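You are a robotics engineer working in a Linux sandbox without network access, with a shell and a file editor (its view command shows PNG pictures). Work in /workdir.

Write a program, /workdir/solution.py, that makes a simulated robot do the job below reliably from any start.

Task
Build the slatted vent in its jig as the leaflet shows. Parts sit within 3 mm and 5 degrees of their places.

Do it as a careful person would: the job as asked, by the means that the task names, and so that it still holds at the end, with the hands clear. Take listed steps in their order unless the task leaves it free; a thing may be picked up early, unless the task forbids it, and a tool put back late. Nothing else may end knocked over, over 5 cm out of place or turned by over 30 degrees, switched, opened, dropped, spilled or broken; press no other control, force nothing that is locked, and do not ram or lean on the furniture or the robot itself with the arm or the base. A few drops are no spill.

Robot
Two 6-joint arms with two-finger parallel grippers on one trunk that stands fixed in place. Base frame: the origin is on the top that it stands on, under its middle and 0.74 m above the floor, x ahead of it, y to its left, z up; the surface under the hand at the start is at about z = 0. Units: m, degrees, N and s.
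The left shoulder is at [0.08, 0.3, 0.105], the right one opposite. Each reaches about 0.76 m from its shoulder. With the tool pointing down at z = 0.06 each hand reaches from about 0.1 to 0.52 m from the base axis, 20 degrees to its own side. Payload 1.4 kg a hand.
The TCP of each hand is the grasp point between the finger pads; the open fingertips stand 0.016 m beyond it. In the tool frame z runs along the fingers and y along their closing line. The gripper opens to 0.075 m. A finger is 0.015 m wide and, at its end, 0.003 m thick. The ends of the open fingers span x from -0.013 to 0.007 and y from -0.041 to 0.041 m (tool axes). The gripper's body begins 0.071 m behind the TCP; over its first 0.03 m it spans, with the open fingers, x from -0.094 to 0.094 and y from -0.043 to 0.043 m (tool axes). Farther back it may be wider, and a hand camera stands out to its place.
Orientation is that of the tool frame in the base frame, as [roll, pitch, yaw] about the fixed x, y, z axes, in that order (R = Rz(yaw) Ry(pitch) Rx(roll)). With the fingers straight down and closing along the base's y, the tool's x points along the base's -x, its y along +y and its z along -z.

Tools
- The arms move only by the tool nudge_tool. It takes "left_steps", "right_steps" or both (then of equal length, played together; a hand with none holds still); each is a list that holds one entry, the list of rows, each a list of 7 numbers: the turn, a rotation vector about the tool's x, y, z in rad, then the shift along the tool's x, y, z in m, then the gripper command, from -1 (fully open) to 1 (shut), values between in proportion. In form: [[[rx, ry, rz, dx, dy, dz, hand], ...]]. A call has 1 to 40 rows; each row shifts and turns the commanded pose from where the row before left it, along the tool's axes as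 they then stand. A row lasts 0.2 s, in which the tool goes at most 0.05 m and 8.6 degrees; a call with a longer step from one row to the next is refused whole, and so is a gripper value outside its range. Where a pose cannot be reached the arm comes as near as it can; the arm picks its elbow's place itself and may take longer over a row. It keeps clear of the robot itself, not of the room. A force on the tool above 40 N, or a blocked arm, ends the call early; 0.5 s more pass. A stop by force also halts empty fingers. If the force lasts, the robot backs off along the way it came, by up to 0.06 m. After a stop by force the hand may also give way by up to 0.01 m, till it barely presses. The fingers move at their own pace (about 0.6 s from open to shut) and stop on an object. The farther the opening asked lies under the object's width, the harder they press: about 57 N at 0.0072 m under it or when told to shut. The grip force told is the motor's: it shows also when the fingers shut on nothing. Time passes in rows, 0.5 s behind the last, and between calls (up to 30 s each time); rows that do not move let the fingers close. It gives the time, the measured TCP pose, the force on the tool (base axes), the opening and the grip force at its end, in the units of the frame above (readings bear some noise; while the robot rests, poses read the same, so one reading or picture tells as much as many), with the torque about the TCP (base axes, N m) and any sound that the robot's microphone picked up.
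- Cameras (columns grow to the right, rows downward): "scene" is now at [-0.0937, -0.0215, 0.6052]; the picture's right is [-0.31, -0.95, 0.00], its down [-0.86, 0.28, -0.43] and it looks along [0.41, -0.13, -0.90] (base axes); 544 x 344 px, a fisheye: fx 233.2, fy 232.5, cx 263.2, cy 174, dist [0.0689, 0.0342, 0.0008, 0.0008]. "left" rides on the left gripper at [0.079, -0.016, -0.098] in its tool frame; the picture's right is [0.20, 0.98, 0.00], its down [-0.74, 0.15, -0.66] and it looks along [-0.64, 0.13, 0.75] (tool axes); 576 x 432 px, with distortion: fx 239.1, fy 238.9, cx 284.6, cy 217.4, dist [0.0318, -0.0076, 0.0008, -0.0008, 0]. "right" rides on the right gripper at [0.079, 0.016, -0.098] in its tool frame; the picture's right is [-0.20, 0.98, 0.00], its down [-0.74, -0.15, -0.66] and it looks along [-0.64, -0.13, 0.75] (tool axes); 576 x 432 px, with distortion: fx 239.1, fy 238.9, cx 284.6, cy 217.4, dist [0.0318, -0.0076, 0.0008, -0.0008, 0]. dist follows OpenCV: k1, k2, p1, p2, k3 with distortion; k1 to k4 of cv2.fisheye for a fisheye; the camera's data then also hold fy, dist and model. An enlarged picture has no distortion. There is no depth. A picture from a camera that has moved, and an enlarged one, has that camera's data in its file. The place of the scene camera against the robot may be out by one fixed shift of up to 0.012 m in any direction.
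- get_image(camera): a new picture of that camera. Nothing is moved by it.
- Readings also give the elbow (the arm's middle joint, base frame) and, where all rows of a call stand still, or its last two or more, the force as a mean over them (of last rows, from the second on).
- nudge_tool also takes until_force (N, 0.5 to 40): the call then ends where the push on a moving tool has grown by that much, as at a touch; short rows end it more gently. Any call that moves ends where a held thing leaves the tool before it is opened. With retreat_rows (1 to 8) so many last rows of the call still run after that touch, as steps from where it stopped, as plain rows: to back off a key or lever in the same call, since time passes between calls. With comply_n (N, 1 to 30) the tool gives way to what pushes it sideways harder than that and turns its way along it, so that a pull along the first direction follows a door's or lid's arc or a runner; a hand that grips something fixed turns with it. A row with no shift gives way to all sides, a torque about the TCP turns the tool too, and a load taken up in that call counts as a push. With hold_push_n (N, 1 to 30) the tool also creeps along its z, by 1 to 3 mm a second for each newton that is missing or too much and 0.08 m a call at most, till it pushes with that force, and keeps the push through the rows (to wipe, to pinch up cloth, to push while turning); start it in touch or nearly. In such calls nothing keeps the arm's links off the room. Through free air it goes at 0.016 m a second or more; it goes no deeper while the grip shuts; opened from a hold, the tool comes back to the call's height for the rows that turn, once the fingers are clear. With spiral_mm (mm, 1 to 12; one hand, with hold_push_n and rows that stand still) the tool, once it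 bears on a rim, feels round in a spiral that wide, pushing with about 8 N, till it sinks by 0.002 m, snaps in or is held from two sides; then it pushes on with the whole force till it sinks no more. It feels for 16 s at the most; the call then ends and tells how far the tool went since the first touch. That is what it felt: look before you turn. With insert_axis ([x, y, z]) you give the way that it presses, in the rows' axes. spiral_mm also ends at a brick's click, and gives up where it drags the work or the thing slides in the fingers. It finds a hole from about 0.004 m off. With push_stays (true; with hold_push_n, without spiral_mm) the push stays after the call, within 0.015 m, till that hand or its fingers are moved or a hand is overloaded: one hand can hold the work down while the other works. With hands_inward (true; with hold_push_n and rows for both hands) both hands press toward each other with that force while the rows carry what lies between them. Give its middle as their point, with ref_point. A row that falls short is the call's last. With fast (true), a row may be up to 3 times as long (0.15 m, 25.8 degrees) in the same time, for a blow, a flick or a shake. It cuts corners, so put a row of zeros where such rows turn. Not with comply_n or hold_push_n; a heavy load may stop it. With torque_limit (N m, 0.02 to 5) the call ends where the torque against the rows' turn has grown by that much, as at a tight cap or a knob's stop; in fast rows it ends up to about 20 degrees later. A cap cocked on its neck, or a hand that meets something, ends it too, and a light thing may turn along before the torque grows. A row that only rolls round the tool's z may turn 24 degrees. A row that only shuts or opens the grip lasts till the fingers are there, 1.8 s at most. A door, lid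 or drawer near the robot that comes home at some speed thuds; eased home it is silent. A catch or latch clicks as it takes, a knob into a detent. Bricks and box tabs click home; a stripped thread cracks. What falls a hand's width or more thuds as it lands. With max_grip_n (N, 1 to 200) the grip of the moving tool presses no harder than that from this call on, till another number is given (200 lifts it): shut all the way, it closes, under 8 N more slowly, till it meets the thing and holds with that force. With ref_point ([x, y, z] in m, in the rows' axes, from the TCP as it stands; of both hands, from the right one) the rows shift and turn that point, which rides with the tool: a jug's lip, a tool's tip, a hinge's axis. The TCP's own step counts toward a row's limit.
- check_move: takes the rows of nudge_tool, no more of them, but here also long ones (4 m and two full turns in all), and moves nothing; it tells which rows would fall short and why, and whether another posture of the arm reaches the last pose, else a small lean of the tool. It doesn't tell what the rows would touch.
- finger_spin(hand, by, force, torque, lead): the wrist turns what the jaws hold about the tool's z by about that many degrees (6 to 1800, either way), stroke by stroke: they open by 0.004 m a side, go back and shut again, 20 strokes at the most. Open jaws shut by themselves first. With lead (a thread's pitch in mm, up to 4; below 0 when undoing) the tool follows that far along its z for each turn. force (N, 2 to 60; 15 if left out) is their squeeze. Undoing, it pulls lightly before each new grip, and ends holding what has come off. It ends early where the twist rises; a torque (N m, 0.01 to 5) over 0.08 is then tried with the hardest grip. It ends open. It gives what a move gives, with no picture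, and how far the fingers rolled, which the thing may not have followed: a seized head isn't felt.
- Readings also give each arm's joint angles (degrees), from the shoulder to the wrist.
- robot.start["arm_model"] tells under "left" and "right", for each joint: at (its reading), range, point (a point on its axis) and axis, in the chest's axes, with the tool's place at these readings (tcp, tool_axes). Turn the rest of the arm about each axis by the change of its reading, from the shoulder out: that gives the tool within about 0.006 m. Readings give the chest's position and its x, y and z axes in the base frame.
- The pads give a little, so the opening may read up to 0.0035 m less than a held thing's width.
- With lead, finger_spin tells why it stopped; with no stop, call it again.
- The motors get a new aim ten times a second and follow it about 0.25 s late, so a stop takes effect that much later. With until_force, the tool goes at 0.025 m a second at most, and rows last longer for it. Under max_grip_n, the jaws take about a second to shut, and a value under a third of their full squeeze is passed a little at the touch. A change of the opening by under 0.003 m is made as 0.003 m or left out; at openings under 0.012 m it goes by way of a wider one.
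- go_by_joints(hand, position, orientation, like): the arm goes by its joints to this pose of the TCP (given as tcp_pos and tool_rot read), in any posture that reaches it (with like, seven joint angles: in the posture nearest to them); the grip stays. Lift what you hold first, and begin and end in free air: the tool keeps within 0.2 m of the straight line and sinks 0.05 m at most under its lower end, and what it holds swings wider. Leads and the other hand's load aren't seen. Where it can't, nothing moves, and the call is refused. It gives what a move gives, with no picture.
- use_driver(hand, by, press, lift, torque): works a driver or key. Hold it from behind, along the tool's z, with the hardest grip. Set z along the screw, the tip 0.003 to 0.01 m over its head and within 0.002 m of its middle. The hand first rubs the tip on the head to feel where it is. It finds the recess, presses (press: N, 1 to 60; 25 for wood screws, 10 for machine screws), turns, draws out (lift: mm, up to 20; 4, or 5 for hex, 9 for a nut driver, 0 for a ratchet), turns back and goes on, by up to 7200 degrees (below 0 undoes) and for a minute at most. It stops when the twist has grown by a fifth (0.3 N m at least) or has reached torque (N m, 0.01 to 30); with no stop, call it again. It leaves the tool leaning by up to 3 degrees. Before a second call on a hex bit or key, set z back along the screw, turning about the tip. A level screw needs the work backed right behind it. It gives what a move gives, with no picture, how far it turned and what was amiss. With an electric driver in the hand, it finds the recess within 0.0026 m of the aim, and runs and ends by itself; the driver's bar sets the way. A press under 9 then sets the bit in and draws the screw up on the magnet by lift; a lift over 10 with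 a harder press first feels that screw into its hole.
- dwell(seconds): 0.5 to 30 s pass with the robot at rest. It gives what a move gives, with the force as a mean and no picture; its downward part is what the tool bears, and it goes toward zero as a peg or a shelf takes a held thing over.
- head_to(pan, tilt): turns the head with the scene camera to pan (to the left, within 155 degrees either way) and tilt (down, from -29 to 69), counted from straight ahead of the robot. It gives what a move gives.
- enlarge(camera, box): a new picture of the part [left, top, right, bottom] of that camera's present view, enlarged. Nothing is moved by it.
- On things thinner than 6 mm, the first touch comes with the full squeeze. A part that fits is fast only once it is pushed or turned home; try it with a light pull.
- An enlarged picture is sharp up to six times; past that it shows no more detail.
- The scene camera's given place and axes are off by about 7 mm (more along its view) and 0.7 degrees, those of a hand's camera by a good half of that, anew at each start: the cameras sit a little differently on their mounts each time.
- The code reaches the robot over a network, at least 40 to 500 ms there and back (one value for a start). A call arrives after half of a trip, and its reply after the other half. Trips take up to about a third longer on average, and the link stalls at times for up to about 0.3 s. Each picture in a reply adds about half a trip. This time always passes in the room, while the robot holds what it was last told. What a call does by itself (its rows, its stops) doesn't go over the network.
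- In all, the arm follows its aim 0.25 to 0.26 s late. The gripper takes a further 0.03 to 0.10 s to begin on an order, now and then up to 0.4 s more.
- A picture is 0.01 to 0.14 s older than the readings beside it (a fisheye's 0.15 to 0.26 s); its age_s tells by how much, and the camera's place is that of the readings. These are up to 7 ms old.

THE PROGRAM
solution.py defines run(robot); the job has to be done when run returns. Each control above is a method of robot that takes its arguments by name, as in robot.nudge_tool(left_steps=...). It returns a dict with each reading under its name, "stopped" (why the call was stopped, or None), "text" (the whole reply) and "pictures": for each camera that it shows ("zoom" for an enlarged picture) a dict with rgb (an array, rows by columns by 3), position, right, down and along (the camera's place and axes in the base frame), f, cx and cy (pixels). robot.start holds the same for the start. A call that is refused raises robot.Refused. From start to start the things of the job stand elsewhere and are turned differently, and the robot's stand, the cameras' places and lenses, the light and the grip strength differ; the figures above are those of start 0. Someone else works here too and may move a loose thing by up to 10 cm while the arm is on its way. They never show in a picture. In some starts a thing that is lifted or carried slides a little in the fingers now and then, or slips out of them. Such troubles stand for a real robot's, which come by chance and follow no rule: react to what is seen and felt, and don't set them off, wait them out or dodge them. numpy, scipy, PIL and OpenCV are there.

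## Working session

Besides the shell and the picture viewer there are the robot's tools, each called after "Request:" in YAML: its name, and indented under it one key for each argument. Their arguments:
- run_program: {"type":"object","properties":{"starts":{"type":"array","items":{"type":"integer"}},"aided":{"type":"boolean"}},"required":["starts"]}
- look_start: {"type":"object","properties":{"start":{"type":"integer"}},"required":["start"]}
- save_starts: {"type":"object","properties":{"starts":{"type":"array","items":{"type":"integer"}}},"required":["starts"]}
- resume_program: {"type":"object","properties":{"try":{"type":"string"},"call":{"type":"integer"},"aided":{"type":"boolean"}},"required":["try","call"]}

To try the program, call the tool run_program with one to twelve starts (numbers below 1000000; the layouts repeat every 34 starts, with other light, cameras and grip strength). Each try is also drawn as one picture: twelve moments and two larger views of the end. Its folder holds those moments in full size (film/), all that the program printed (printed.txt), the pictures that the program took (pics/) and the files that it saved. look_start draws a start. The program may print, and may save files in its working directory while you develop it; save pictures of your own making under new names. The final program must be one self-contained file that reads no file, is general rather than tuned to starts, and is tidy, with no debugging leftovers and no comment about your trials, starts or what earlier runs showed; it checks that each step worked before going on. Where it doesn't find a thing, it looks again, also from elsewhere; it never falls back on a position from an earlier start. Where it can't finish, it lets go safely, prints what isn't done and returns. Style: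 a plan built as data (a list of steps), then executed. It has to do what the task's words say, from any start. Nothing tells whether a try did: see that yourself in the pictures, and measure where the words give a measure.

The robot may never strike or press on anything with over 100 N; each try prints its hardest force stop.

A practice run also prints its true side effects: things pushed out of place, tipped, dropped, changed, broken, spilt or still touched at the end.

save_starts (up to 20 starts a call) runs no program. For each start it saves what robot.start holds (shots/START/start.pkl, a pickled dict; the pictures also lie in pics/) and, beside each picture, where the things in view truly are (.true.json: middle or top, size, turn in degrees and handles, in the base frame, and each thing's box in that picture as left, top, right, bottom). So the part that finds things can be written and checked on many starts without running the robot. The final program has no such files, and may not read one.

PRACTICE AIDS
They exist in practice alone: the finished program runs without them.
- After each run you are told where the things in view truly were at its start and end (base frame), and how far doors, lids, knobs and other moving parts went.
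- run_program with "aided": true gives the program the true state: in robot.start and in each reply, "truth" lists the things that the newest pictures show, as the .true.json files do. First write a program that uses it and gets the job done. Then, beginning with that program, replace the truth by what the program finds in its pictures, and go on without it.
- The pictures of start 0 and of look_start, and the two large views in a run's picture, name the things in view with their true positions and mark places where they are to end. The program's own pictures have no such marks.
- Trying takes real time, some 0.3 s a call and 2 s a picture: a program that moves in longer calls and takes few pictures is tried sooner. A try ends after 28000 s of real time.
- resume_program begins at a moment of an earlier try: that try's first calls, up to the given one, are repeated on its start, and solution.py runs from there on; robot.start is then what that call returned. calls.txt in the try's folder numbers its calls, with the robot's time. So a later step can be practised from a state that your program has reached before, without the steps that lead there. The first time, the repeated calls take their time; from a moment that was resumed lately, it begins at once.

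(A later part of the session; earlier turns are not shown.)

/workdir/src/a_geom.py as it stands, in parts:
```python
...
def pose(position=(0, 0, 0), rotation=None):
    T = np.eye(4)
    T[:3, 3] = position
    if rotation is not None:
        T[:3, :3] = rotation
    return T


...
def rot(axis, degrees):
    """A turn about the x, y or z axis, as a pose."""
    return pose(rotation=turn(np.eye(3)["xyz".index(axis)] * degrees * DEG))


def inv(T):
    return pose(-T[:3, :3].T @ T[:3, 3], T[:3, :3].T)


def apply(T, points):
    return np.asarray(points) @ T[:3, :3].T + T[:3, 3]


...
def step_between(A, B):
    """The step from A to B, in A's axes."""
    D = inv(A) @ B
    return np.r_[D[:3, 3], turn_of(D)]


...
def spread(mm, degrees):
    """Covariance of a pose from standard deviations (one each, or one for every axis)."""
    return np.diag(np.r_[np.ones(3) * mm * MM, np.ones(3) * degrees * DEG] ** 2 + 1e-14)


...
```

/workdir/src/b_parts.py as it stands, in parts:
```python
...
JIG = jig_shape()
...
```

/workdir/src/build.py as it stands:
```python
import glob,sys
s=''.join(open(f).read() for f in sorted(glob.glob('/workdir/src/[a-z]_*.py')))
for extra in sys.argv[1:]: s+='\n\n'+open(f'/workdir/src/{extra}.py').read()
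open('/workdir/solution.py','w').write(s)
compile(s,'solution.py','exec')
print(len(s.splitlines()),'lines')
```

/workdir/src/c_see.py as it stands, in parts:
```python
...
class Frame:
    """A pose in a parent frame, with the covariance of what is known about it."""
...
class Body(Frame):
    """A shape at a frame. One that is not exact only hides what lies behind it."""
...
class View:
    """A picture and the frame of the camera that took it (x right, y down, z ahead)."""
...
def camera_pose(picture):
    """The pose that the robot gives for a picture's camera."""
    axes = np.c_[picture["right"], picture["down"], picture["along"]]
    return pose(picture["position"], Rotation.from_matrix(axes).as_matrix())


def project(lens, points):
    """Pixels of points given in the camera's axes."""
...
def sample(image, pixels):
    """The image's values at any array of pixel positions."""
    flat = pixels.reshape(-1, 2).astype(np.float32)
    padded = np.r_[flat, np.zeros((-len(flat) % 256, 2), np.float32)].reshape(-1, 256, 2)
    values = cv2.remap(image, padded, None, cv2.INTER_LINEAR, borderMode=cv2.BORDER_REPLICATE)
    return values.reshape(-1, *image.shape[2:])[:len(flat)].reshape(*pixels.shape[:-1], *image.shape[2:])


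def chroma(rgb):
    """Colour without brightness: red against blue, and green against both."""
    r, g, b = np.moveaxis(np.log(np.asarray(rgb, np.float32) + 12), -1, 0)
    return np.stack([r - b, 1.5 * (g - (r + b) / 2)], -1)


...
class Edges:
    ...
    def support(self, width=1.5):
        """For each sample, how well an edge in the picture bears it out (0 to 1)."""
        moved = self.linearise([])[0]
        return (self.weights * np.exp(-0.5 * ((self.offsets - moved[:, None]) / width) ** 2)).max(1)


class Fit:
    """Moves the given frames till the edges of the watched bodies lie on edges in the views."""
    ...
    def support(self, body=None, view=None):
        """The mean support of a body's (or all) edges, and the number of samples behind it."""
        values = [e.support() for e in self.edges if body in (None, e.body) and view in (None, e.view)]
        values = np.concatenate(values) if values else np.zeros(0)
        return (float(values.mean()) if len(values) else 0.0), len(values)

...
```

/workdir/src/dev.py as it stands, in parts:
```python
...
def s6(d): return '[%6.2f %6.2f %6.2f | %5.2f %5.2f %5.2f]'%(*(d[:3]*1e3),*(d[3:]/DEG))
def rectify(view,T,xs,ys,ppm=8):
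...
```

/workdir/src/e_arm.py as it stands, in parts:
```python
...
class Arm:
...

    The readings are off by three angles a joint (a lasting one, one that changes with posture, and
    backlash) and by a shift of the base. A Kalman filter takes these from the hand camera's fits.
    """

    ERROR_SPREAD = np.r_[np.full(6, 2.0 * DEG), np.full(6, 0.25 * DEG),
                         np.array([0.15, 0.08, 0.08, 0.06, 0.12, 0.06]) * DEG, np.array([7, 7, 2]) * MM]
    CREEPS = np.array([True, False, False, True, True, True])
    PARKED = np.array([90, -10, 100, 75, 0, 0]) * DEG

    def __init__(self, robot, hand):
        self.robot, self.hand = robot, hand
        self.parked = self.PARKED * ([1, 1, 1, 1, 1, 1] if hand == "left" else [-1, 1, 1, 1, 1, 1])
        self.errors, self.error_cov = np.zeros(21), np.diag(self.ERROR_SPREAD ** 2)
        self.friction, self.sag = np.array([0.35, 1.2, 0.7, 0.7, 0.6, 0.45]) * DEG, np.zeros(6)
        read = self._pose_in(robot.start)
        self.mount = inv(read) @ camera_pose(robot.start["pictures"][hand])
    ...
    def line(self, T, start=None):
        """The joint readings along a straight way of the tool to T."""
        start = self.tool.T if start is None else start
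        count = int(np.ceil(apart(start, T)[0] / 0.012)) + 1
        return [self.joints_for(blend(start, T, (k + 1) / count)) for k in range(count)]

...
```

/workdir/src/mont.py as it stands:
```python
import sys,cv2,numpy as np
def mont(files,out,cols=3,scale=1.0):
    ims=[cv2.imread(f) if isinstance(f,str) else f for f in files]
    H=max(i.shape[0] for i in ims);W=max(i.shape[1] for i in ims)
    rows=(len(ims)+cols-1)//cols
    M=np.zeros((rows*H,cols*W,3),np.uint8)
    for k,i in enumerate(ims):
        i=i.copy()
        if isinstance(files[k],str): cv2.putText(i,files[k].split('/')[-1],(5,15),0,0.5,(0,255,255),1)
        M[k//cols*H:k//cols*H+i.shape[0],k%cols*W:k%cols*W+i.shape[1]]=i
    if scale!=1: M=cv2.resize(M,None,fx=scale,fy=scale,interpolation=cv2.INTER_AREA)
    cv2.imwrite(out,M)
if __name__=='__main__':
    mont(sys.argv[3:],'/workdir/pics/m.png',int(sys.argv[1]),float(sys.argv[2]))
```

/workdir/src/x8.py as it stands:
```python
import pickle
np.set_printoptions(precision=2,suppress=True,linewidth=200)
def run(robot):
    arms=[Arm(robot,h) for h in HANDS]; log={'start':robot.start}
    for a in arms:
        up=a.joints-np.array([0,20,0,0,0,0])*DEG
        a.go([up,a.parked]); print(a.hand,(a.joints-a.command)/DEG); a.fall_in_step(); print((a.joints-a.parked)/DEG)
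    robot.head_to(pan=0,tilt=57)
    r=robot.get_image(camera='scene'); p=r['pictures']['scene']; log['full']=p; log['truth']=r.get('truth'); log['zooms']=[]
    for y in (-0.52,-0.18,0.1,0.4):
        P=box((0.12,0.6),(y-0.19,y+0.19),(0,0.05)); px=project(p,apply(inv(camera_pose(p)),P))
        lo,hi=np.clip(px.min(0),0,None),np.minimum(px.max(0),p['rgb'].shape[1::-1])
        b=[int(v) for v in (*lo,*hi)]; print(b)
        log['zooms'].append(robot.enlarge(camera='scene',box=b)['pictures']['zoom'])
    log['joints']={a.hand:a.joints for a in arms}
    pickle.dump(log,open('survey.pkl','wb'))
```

View /workdir/pics/m.png

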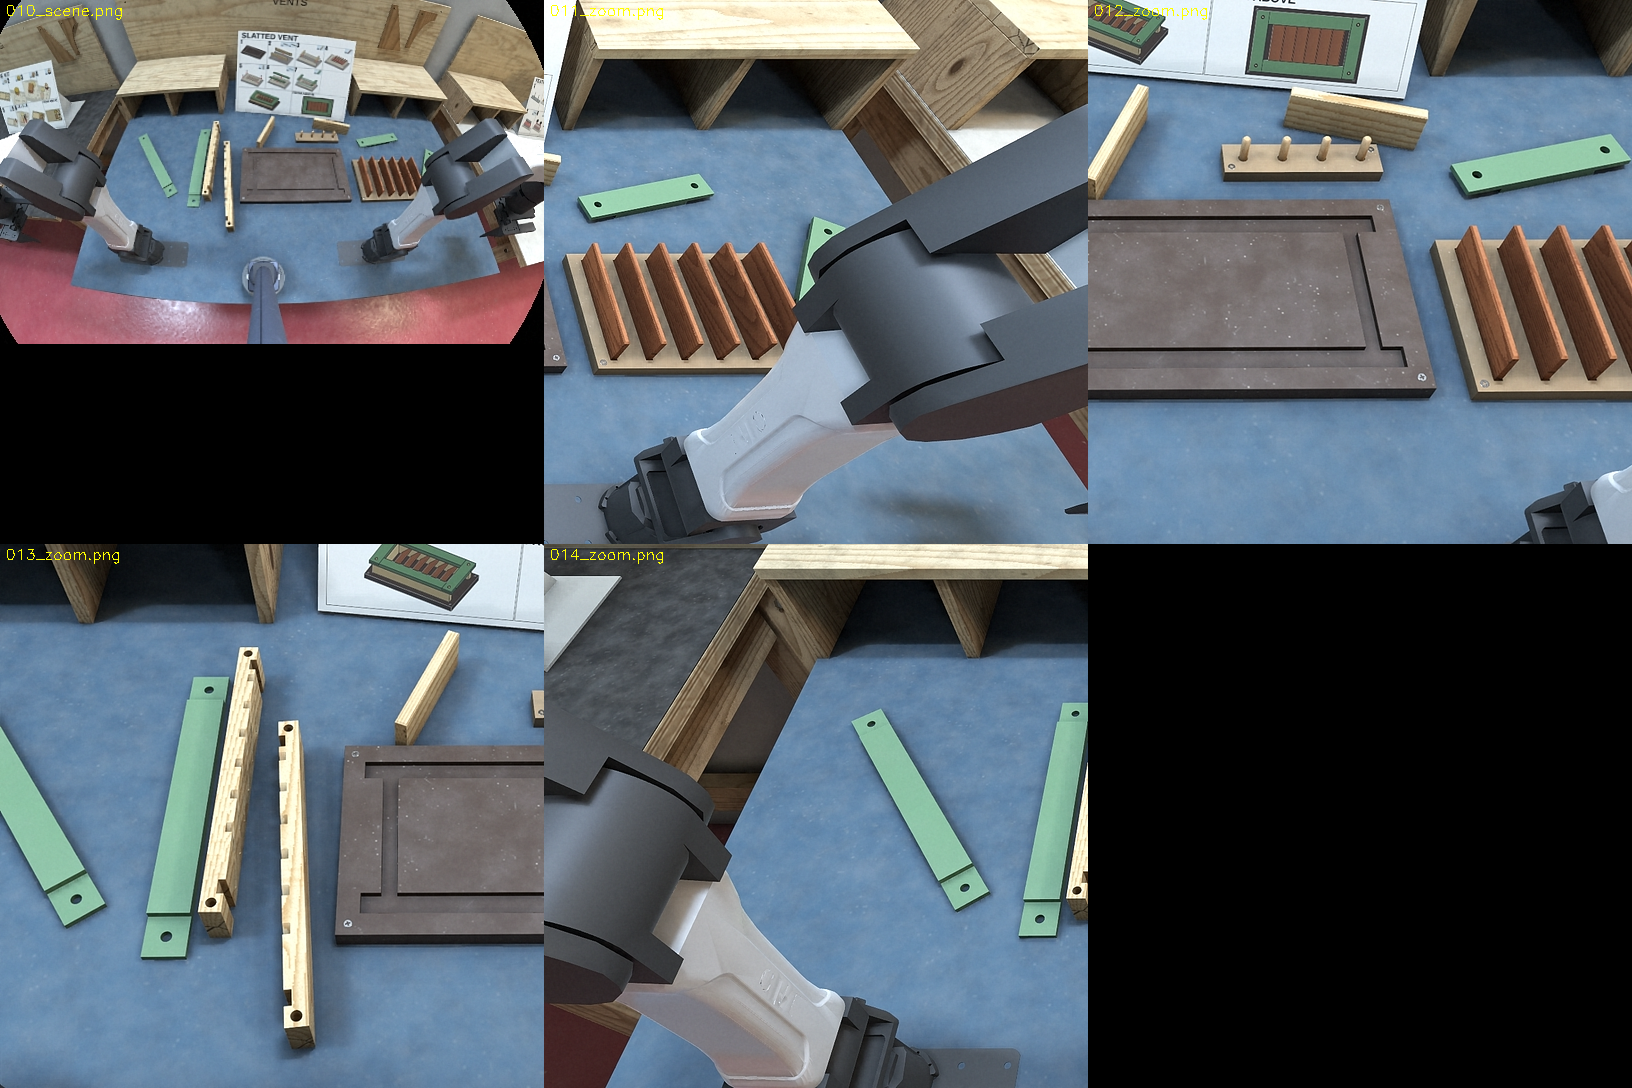

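```bash
cd /workdir && cat > /tmp/t9.py <<'E'
exec(open('/workdir/src/dev.py').read())
rows=[]
for n in range(20):
    s=pickle.load(open(f'/workdir/shots/{n}/start.pkl','rb')); p=s['pictures']['scene']
    tr=json.load(open(glob.glob(f'/workdir/shots/{n}/pics/*scene.true.json')[0]))['things']
    y0=[t for t in tr if t['name']=='cedar slat'][0]['centre'][1]+0.217
    im=p['rgb'].astype(np.float32)
    def col(P): return np.median(sample(im,project(p,apply(inv(camera_pose(p)),np.array(P)))),axis=0)
    b=col([(x,y,0) for x in(0.12,0.15,0.18) for y in(-0.1,-0.05,0,0.05)]); j=col([(0.312+x,y0+y,0.018) for x in(-.03,0,.03) for y in(-.05,0,.05)])
    print(n,'y0 %.2f'%y0,b.astype(int),j.astype(int),chroma(b),chroma(j)-chroma(b))
    rows.append(cv2.resize(p['rgb'][40:240,60:400,::-1],None,fx=1,fy=1))
mont(rows,'/workdir/pics/m.png',5)
E
python3 /tmp/t9.py
```

```text
0 y0 0.00 [ 98 123 154] [101  93  92] [-0.41 -0.  ] [ 0.48 -0.05]
1 y0 0.00 [104 124 148] [103  89  87] [-0.32 -0.  ] [ 0.47 -0.07]
2 y0 -0.10 [102 137 170] [109 102 100] [-0.46  0.05] [ 0.54 -0.08]
3 y0 0.00 [ 92 112 135] [99 89 84] [-0.34  0.01] [ 0.49 -0.04]
4 y0 -0.10 [ 77 102 130] [86 79 81] [-0.46  0.02] [ 0.52 -0.08]
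5 y0 0.00 [115 144 172] [113 106 102] [-0.37  0.03] [ 0.47 -0.06]
6 y0 -0.05 [ 93 116 146] [105  92  92] [-0.41 -0.  ] [ 0.53 -0.08]
7 y0 0.00 [ 76  99 124] [81 72 71] [-0.43  0.02] [ 0.54 -0.08]
8 y0 0.00 [ 97 118 142] [98 86 82] [-0.34  0.01] [ 0.5  -0.06]
9 y0 0.00 [ 89 111 138] [98 88 87] [-0.39 -0.  ] [ 0.5  -0.06]
10 y0 -0.05 [100 127 157] [108  98  96] [-0.41  0.01] [ 0.52 -0.06]
11 y0 0.00 [ 75  92 111] [76 66 64] [-0.34  0.01] [ 0.49 -0.08]
12 y0 -0.10 [101 131 167] [108  99 101] [-0.46  0.  ] [ 0.51 -0.08]
13 y0 0.00 [ 90 108 134] [95 85 85] [-0.36 -0.02] [ 0.46 -0.05]
14 y0 0.00 [ 81  99 119] [82 73 70] [-0.34  0.01] [ 0.47 -0.05]
15 y0 0.00 [ 94 119 142] [101  95  92] [-0.38  0.04] [ 0.46 -0.06]
16 y0 0.05 [ 89 112 137] [87 79 78] [-0.39  0.01] [ 0.49 -0.07]
17 y0 0.00 [104 132 165] [105  96  98] [-0.42 -0.  ] [ 0.48 -0.08]
18 y0 -0.05 [ 82 110 138] [92 88 88] [-0.47  0.03] [ 0.5  -0.06]
19 y0 -0.05 [ 87 105 128] [98 84 80] [-0.34 -0.02] [ 0.51 -0.05]
```

View /workdir/pics/m.png

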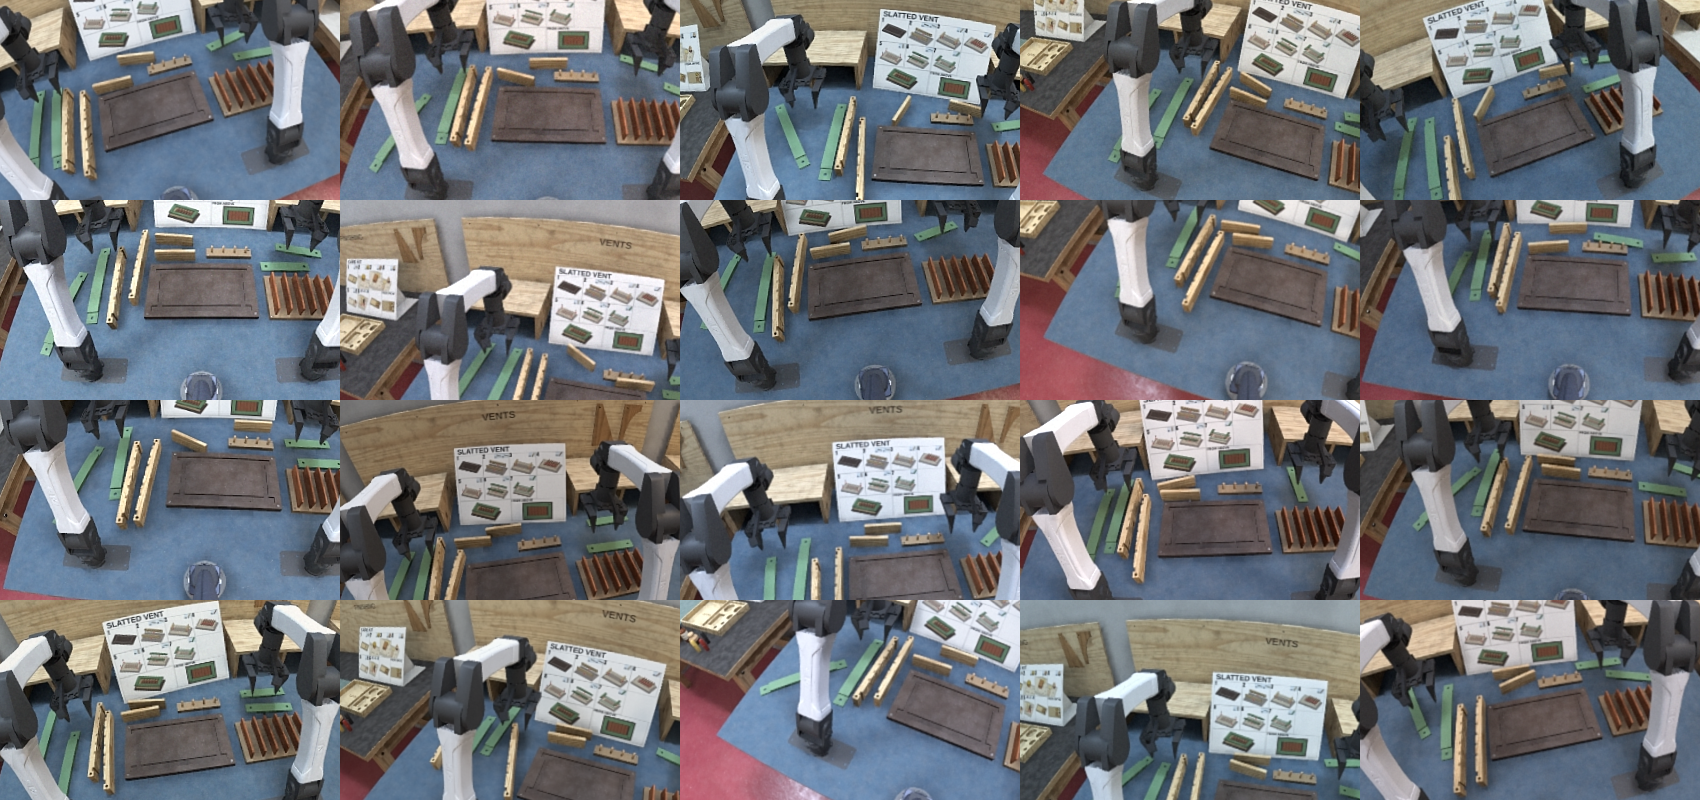

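```bash
cd /workdir && sed -i 's/PARKED = np.array(\[90, -10, 100, 75, 0, 0\])/PARKED = np.array([115, 12, 92, 62, 0, 0])/' src/e_arm.py && sed -i 's/print(a.hand,(a.joints-a.command)\/DEG); //; s/; print((a.joints-a.parked)\/DEG)//; s/; print(b)//' src/x8.py && python3 src/build.py x8
```

```text
799 lines
```

Request:
run_program:
  starts: [4,10,11,13,16,18]
  aided: true

```text
start 4: the program ran to its end; ended at 35 s after 10 calls; force stops 0; side effects: none; picture: runs/010_start4/film.png
truly, at the start (base frame, m): near jamb middle [0.379, 0.114, 0.023], turned -1.0 degrees; end board middle [0.523, -0.263, 0.023], turned -5.0 degrees; long facing middle [0.36, 0.228, 0.006], turned -2.0 degrees; short facing middle [0.41, -0.405, 0.006], turned 2.0 degrees; far jamb middle [0.234, 0.168, 0.023], turned 176.0 degrees; end board middle [0.472, 0.019, 0.023], turned 54.0 degrees; long facing middle [0.395, 0.325, 0.006], turned -13.0 degrees; short facing middle [0.533, -0.467, 0.006], turned 168.0 degrees; cedar slat middle [0.288, -0.317, 0.028], turned -90.0 degrees; cedar slat middle [0.288, -0.355, 0.028], turned -90.0 degrees; cedar slat middle [0.288, -0.393, 0.028], turned -90.0 degrees; cedar slat middle [0.288, -0.431, 0.028], turned -90.0 degrees; cedar slat middle [0.288, -0.469, 0.028], turned -90.0 degrees; cedar slat middle [0.288, -0.507, 0.028], turned -90.0 degrees; dowel middle [0.465, -0.135, 0.022], turned -90.0 degrees; dowel middle [0.465, -0.173, 0.022], turned -90.0 degrees
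truly, at the end (base frame, m): near jamb middle [0.379, 0.114, 0.023], turned -1.0 degrees; end board middle [0.523, -0.263, 0.023], turned -5.0 degrees; long facing middle [0.36, 0.228, 0.006], turned -2.0 degrees; short facing middle [0.41, -0.405, 0.006], turned 2.0 degrees; far jamb middle [0.234, 0.168, 0.023], turned 176.0 degrees; end board middle [0.472, 0.019, 0.023], turned 54.0 degrees; long facing middle [0.395, 0.325, 0.006], turned -13.0 degrees; short facing middle [0.533, -0.467, 0.006], turned 168.0 degrees; cedar slat middle [0.288, -0.317, 0.028], turned -90.0 degrees; cedar slat middle [0.288, -0.355, 0.028], turned -90.0 degrees; cedar slat middle [0.288, -0.393, 0.028], turned -90.0 degrees; cedar slat middle [0.288, -0.431, 0.028], turned -90.0 degrees; cedar slat middle [0.288, -0.469, 0.028], turned -90.0 degrees; cedar slat middle [0.288, -0.507, 0.028], turned -90.0 degrees

start 10: the program ran to its end; ended at 36 s after 10 calls; force stops 0; side effects: none; picture: runs/010_start10/film.png
truly, at the start (base frame, m): near jamb middle [0.295, 0.173, 0.023], turned -4.0 degrees; end board middle [0.448, 0.064, 0.023], turned -30.0 degrees; long facing middle [0.391, 0.285, 0.006], turned 4.0 degrees; short facing middle [0.404, -0.384, 0.006], turned -175.0 degrees; far jamb middle [0.287, 0.229, 0.023], turned 0.0 degrees; end board middle [0.54, -0.153, 0.023], turned 2.0 degrees; long facing middle [0.302, 0.415, 0.006], turned 166.0 degrees; short facing middle [0.491, -0.35, 0.006], turned 6.0 degrees; cedar slat middle [0.288, -0.267, 0.028], turned -90.0 degrees; cedar slat middle [0.288, -0.305, 0.028], turned -90.0 degrees; cedar slat middle [0.288, -0.343, 0.028], turned -90.0 degrees; cedar slat middle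 [0.288, -0.381, 0.028], turned -90.0 degrees; cedar slat middle [0.288, -0.419, 0.028], turned -90.0 degrees; cedar slat middle [0.288, -0.457, 0.028], turned -90.0 degrees; dowel middle [0.465, -0.085, 0.022], turned -90.0 degrees; dowel middle [0.465, -0.123, 0.022], turned -90.0 degrees
truly, at the end (base frame, m): near jamb middle [0.295, 0.173, 0.023], turned -4.0 degrees; end board middle [0.448, 0.064, 0.023], turned -30.0 degrees; long facing middle [0.391, 0.285, 0.006], turned 4.0 degrees; short facing middle [0.404, -0.384, 0.006], turned -175.0 degrees; far jamb middle [0.287, 0.229, 0.023], turned 0.0 degrees; end board middle [0.54, -0.153, 0.023], turned 2.0 degrees; long facing middle [0.302, 0.415, 0.006], turned 166.0 degrees; short facing middle [0.491, -0.35, 0.006], turned 6.0 degrees; cedar slat middle [0.288, -0.267, 0.028], turned -90.0 degrees; cedar slat middle [0.288, -0.305, 0.028], turned -90.0 degrees; cedar slat middle [0.288, -0.343, 0.028], turned -90.0 degrees; cedar slat middle [0.288, -0.381, 0.028], turned -90.0 degrees; cedar slat middle [0.288, -0.419, 0.028], turned -90.0 degrees; cedar slat middle [0.288, -0.457, 0.028], turned -90.0 degrees

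start 11: the program ran to its end; ended at 37 s after 10 calls; force stops 0; side effects: none; picture: runs/010_start11/film.png
truly, at the start (base frame, m): near jamb middle [0.312, 0.204, 0.023], turned -10.0 degrees; end board middle [0.539, 0.028, 0.023], turned -179.0 degrees; long facing middle [0.376, 0.321, 0.006], turned -3.0 degrees; short facing middle [0.407, -0.34, 0.006], turned -1.0 degrees; far jamb middle [0.381, 0.263, 0.023], turned 0.0 degrees; end board middle [0.5, 0.142, 0.023], turned -4.0 degrees; long facing middle [0.359, 0.415, 0.006], turned -10.0 degrees; short facing middle [0.54, -0.382, 0.006], turned 3.0 degrees; cedar slat middle [0.288, -0.217, 0.028], turned -90.0 degrees; cedar slat middle [0.288, -0.255, 0.028], turned -90.0 degrees; cedar slat middle [0.288, -0.293, 0.028], turned -90.0 degrees; cedar slat middle [0.288, -0.331, 0.028], turned -90.0 degrees; cedar slat middle [0.288, -0.369, 0.028], turned -90.0 degrees; cedar slat middle [0.288, -0.407, 0.028], turned -90.0 degrees; dowel middle [0.465, -0.035, 0.022], turned -90.0 degrees; dowel middle [0.465, -0.073, 0.022], turned -90.0 degrees
truly, at the end (base frame, m): near jamb middle [0.312, 0.204, 0.023], turned -10.0 degrees; end board middle [0.539, 0.028, 0.023], turned -179.0 degrees; long facing middle [0.376, 0.321, 0.006], turned -3.0 degrees; short facing middle [0.407, -0.34, 0.006], turned -1.0 degrees; far jamb middle [0.381, 0.263, 0.023], turned 0.0 degrees; end board middle [0.5, 0.142, 0.023], turned -4.0 degrees; long facing middle [0.359, 0.415, 0.006], turned -10.0 degrees; short facing middle [0.54, -0.382, 0.006], turned 3.0 degrees; cedar slat middle [0.288, -0.217, 0.028], turned -90.0 degrees; cedar slat middle [0.288, -0.255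, 0.028], turned -90.0 degrees; cedar slat middle [0.288, -0.293, 0.028], turned -90.0 degrees; cedar slat middle [0.288, -0.331, 0.028], turned -90.0 degrees; cedar slat middle [0.288, -0.369, 0.028], turned -90.0 degrees; cedar slat middle [0.288, -0.407, 0.028], turned -90.0 degrees

start 13: the program ran to its end; ended at 34 s after 10 calls; force stops 0; side effects: none; picture: runs/010_start13/film.png
truly, at the start (base frame, m): near jamb middle [0.281, 0.217, 0.023], turned 2.0 degrees; end board middle [0.435, 0.11, 0.023], turned -1.0 degrees; long facing middle [0.386, 0.32, 0.006], turned -2.0 degrees; short facing middle [0.289, -0.508, 0.006], turned -110.0 degrees; far jamb middle [0.359, 0.265, 0.023], turned -2.0 degrees; end board middle [0.484, 0.127, 0.023], turned 15.0 degrees; long facing middle [0.345, 0.386, 0.006], turned -1.0 degrees; short facing middle [0.491, -0.303, 0.006], turned -87.0 degrees; cedar slat middle [0.288, -0.217, 0.028], turned -90.0 degrees; cedar slat middle [0.288, -0.255, 0.028], turned -90.0 degrees; cedar slat middle [0.288, -0.293, 0.028], turned -90.0 degrees; cedar slat middle [0.288, -0.331, 0.028], turned -90.0 degrees; cedar slat middle [0.288, -0.369, 0.028], turned -90.0 degrees; cedar slat middle [0.288, -0.407, 0.028], turned -90.0 degrees; dowel middle [0.465, -0.035, 0.022], turned -90.0 degrees; dowel middle [0.465, -0.073, 0.022], turned -90.0 degrees
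truly, at the end (base frame, m): near jamb middle [0.281, 0.217, 0.023], turned 2.0 degrees; end board middle [0.435, 0.11, 0.023], turned -1.0 degrees; long facing middle [0.386, 0.32, 0.006], turned -2.0 degrees; short facing middle [0.289, -0.508, 0.006], turned -110.0 degrees; far jamb middle [0.359, 0.265, 0.023], turned -2.0 degrees; end board middle [0.484, 0.127, 0.023], turned 15.0 degrees; long facing middle [0.345, 0.386, 0.006], turned -1.0 degrees; short facing middle [0.491, -0.303, 0.006], turned -87.0 degrees; cedar slat middle [0.288, -0.217, 0.028], turned -90.0 degrees; cedar slat middle [0.288, -0.255, 0.028], turned -90.0 degrees; cedar slat middle [0.288, -0.293, 0.028], turned -90.0 degrees; cedar slat middle [0.288, -0.331, 0.028], turned -90.0 degrees; cedar slat middle [0.288, -0.369, 0.028], turned -90.0 degrees; cedar slat middle [0.288, -0.407, 0.028], turned -90.0 degrees

start 16: the program ran to its end; ended at 34 s after 10 calls; force stops 0; side effects: none; picture: runs/010_start16/film.png
truly, at the start (base frame, m): near jamb middle [0.326, 0.278, 0.023], turned 19.0 degrees; end board middle [0.465, 0.135, 0.023], turned 4.0 degrees; long facing middle [0.479, 0.38, 0.006], turned 178.0 degrees; short facing middle [0.41, -0.378, 0.006], turned -172.0 degrees; far jamb middle [0.355, 0.533, 0.023], turned -173.0 degrees; end board middle [0.512, 0.121, 0.023], turned 1.0 degrees; long facing middle [0.351, 0.445, 0.006], turned 2.0 degrees; short facing middle [0.511, -0.272, 0.006], turned -14.0 degrees; cedar slat middle [0.288, -0.167, 0.028], turned -90.0 degrees; cedar slat middle [0.288, -0.205, 0.028], turned -90.0 degrees; cedar slat middle [0.288, -0.243, 0.028], turned -90.0 degrees; cedar slat middle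 [0.288, -0.281, 0.028], turned -90.0 degrees; cedar slat middle [0.288, -0.319, 0.028], turned -90.0 degrees; cedar slat middle [0.288, -0.357, 0.028], turned -90.0 degrees; dowel middle [0.465, -0.061, 0.022], turned -90.0 degrees; dowel middle [0.465, -0.099, 0.022], turned -90.0 degrees
truly, at the end (base frame, m): near jamb middle [0.326, 0.278, 0.023], turned 19.0 degrees; end board middle [0.465, 0.135, 0.023], turned 4.0 degrees; long facing middle [0.479, 0.38, 0.006], turned 178.0 degrees; short facing middle [0.41, -0.378, 0.006], turned -172.0 degrees; far jamb middle [0.355, 0.533, 0.023], turned -173.0 degrees; end board middle [0.512, 0.121, 0.023], turned 1.0 degrees; long facing middle [0.351, 0.445, 0.006], turned 2.0 degrees; short facing middle [0.511, -0.272, 0.006], turned -14.0 degrees; cedar slat middle [0.288, -0.167, 0.028], turned -90.0 degrees; cedar slat middle [0.288, -0.205, 0.028], turned -90.0 degrees; cedar slat middle [0.288, -0.243, 0.028], turned -90.0 degrees; cedar slat middle [0.288, -0.281, 0.028], turned -90.0 degrees; cedar slat middle [0.288, -0.319, 0.028], turned -90.0 degrees; cedar slat middle [0.288, -0.357, 0.028], turned -90.0 degrees

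start 18: the program ran to its end; ended at 35 s after 10 calls; force stops 0; side effects: none; picture: runs/010_start18/film.png
truly, at the start (base frame, m): near jamb middle [0.348, 0.177, 0.023], turned 7.0 degrees; end board middle [0.462, 0.025, 0.023], turned -13.0 degrees; long facing middle [0.326, 0.453, 0.006], turned -24.0 degrees; short facing middle [0.417, -0.387, 0.006], turned -11.0 degrees; far jamb middle [0.329, 0.245, 0.023], turned 4.0 degrees; end board middle [0.514, 0.016, 0.023], turned -178.0 degrees; long facing middle [0.3, 0.318, 0.006], turned 1.0 degrees; short facing middle [0.565, -0.35, 0.006], turned 8.0 degrees; cedar slat middle [0.288, -0.267, 0.028], turned -90.0 degrees; cedar slat middle [0.288, -0.305, 0.028], turned -90.0 degrees; cedar slat middle [0.288, -0.343, 0.028], turned -90.0 degrees; cedar slat middle [0.288, -0.381, 0.028], turned -90.0 degrees; cedar slat middle [0.288, -0.419, 0.028], turned -90.0 degrees; cedar slat middle [0.288, -0.457, 0.028], turned -90.0 degrees; dowel middle [0.465, -0.085, 0.022], turned -90.0 degrees; dowel middle [0.465, -0.123, 0.022], turned -90.0 degrees
truly, at the end (base frame, m): near jamb middle [0.348, 0.177, 0.023], turned 7.0 degrees; end board middle [0.462, 0.025, 0.023], turned -13.0 degrees; long facing middle [0.326, 0.453, 0.006], turned -24.0 degrees; short facing middle [0.417, -0.387, 0.006], turned -11.0 degrees; far jamb middle [0.329, 0.245, 0.023], turned 4.0 degrees; end board middle [0.514, 0.016, 0.023], turned -178.0 degrees; long facing middle [0.3, 0.318, 0.006], turned 1.0 degrees; short facing middle [0.565, -0.35, 0.006], turned 8.0 degrees; cedar slat middle [0.288, -0.267, 0.028], turned -90.0 degrees; cedar slat middle [0.288, -0.305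, 0.028], turned -90.0 degrees; cedar slat middle [0.288, -0.343, 0.028], turned -90.0 degrees; cedar slat middle [0.288, -0.381, 0.028], turned -90.0 degrees; cedar slat middle [0.288, -0.419, 0.028], turned -90.0 degrees; cedar slat middle [0.288, -0.457, 0.028], turned -90.0 degrees
```

```bash
cd /workdir && cat > /tmp/t10.py <<'E'
exec(open('/workdir/src/dev.py').read())
R=[]
for n,y0 in((4,-.1),(18,-.05),(11,0),(16,.05)):
    L=pickle.load(open(f'/workdir/runs/010_start{n}/survey.pkl','rb'))
    cam=Frame(camera_pose(L['full']),cov=spread(8,1)); jig=Body('jig',JIG,pose((0.312,y0,0)))
    V=[View(p,cam) for p in L['zooms']]; f=Fit(V,[jig],[jig],[cam]).run((30,8,4),search=True); print(f.support(),s6(step_between(camera_pose(L['full']),cam.T)))
    T=rot('z',90)
    ims=[rectify(v,T,(-780,720),(-720,-60),0.6) for v in [View(L['full'],cam)]+V]
    im=ims[0]
    for j in ims[1:]: im=np.where(j.max(2,keepdims=True)>0,j,im)
    for x in(-595,): cv2.line(im,(0,int((-60-x)*0.6)),(900,int((-60-x)*0.6)),(0,0,255),1)
    R.append(im[::-1,::-1].copy())
mont(R,'/workdir/pics/m.png',2)
E
python3 /tmp/t10.py
```

```text
(0.6340965173113563, 602) [ -6.53   3.04   6.22 | -0.52  0.10 -0.02]
(0.6273270595148138, 569) [  0.62   0.23  -2.56 |  0.67  0.10 -0.19]
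(0.6561965407789747, 581) [ -4.86  -0.67  -7.77 | -0.02  0.34  0.42]
(0.6477182686170818, 732) [  1.40  -2.74   8.82 | -0.67  0.01  0.52]
```

View /workdir/pics/m.png

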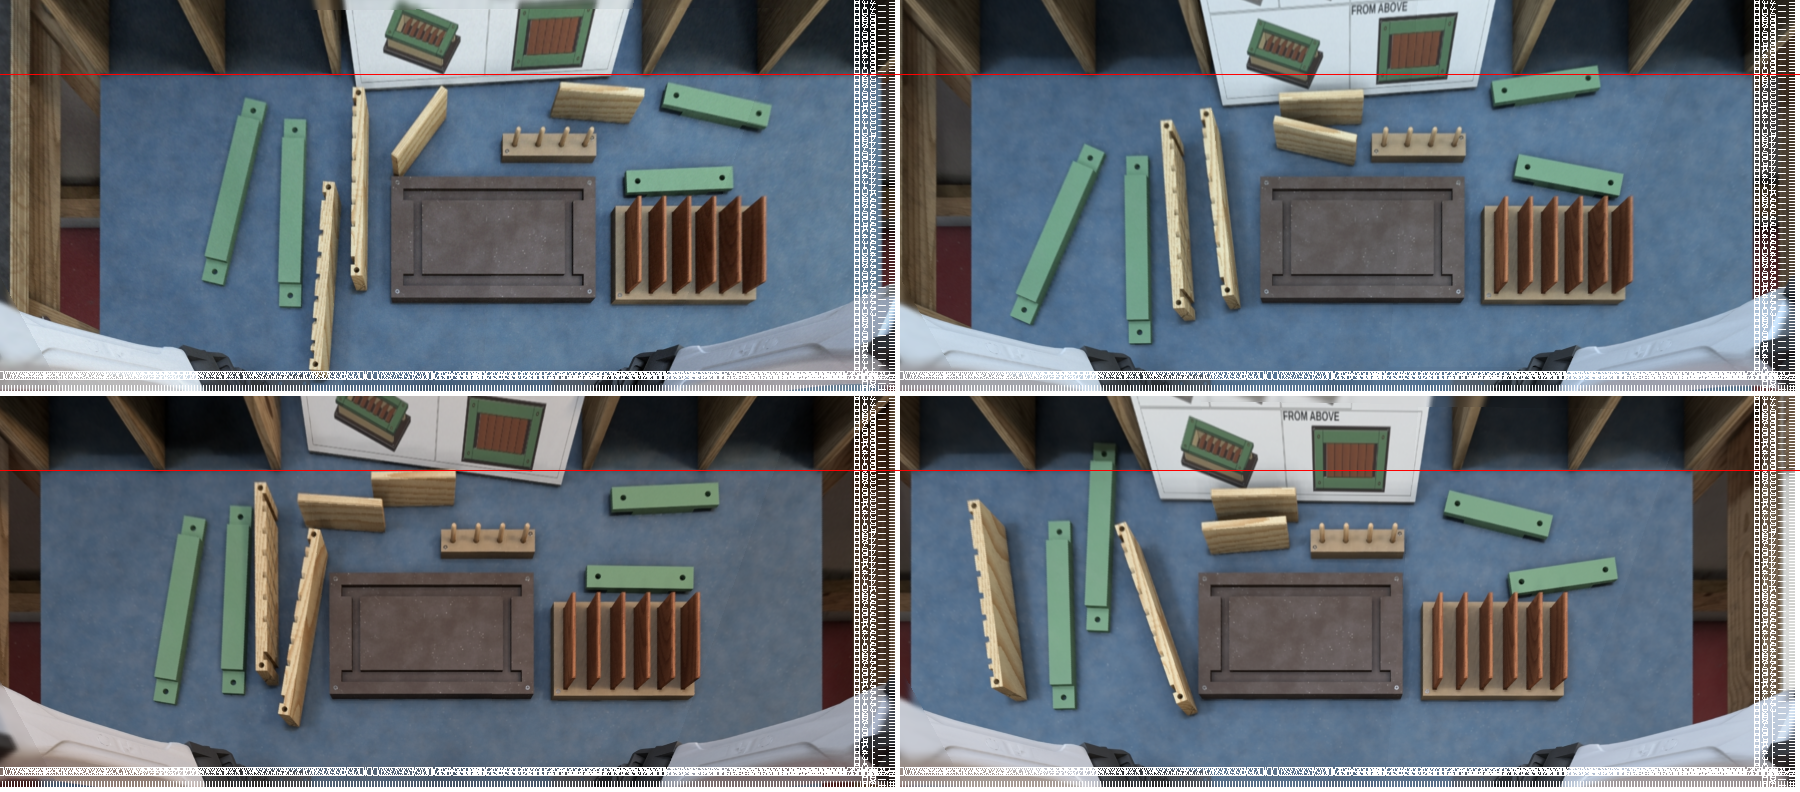

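```bash
cd /workdir && cat > /tmp/t11.py <<'E'
exec(open('/workdir/src/dev.py').read())
R=[]
for n,y0 in((18,-.05),(11,0)):
    L=pickle.load(open(f'/workdir/runs/010_start{n}/survey.pkl','rb'))
    cam=Frame(camera_pose(L['full']),cov=spread(8,1)); jig=Body('jig',JIG,pose((0.312,y0,0)))
    V=[View(p,cam) for p in L['zooms']]; f=Fit(V,[jig],[jig],[cam]).run((30,8,4),search=True)
    T=pose((0.596,y0,0),np.array([[0,0,-1],[-1,0,0],[0,1,0.]]))
    ims=[rectify(v,T,(-780,720),(-40,330),1.2) for v in [View(L['full'],cam)]+V]
    im=ims[0]
    for j in ims[1:]: im=np.where(j.max(2,keepdims=True)>0,j,im)
    for z in range(0,330,50): cv2.line(im,(0,int((330-z)*1.2)),(1800,int((330-z)*1.2)),(0,0,255),1)
    for y in range(-700,720,100): cv2.putText(im,str(-y),(int((y+780)*1.2)-15,440),0,0.5,(0,255,255),1); cv2.line(im,(int((y+780)*1.2),390),(int((y+780)*1.2),425),(0,255,255),1)
    R.append(im)
mont(R,'/workdir/pics/m.png',1)
E
python3 /tmp/t11.py
```

```text
(no output)
```

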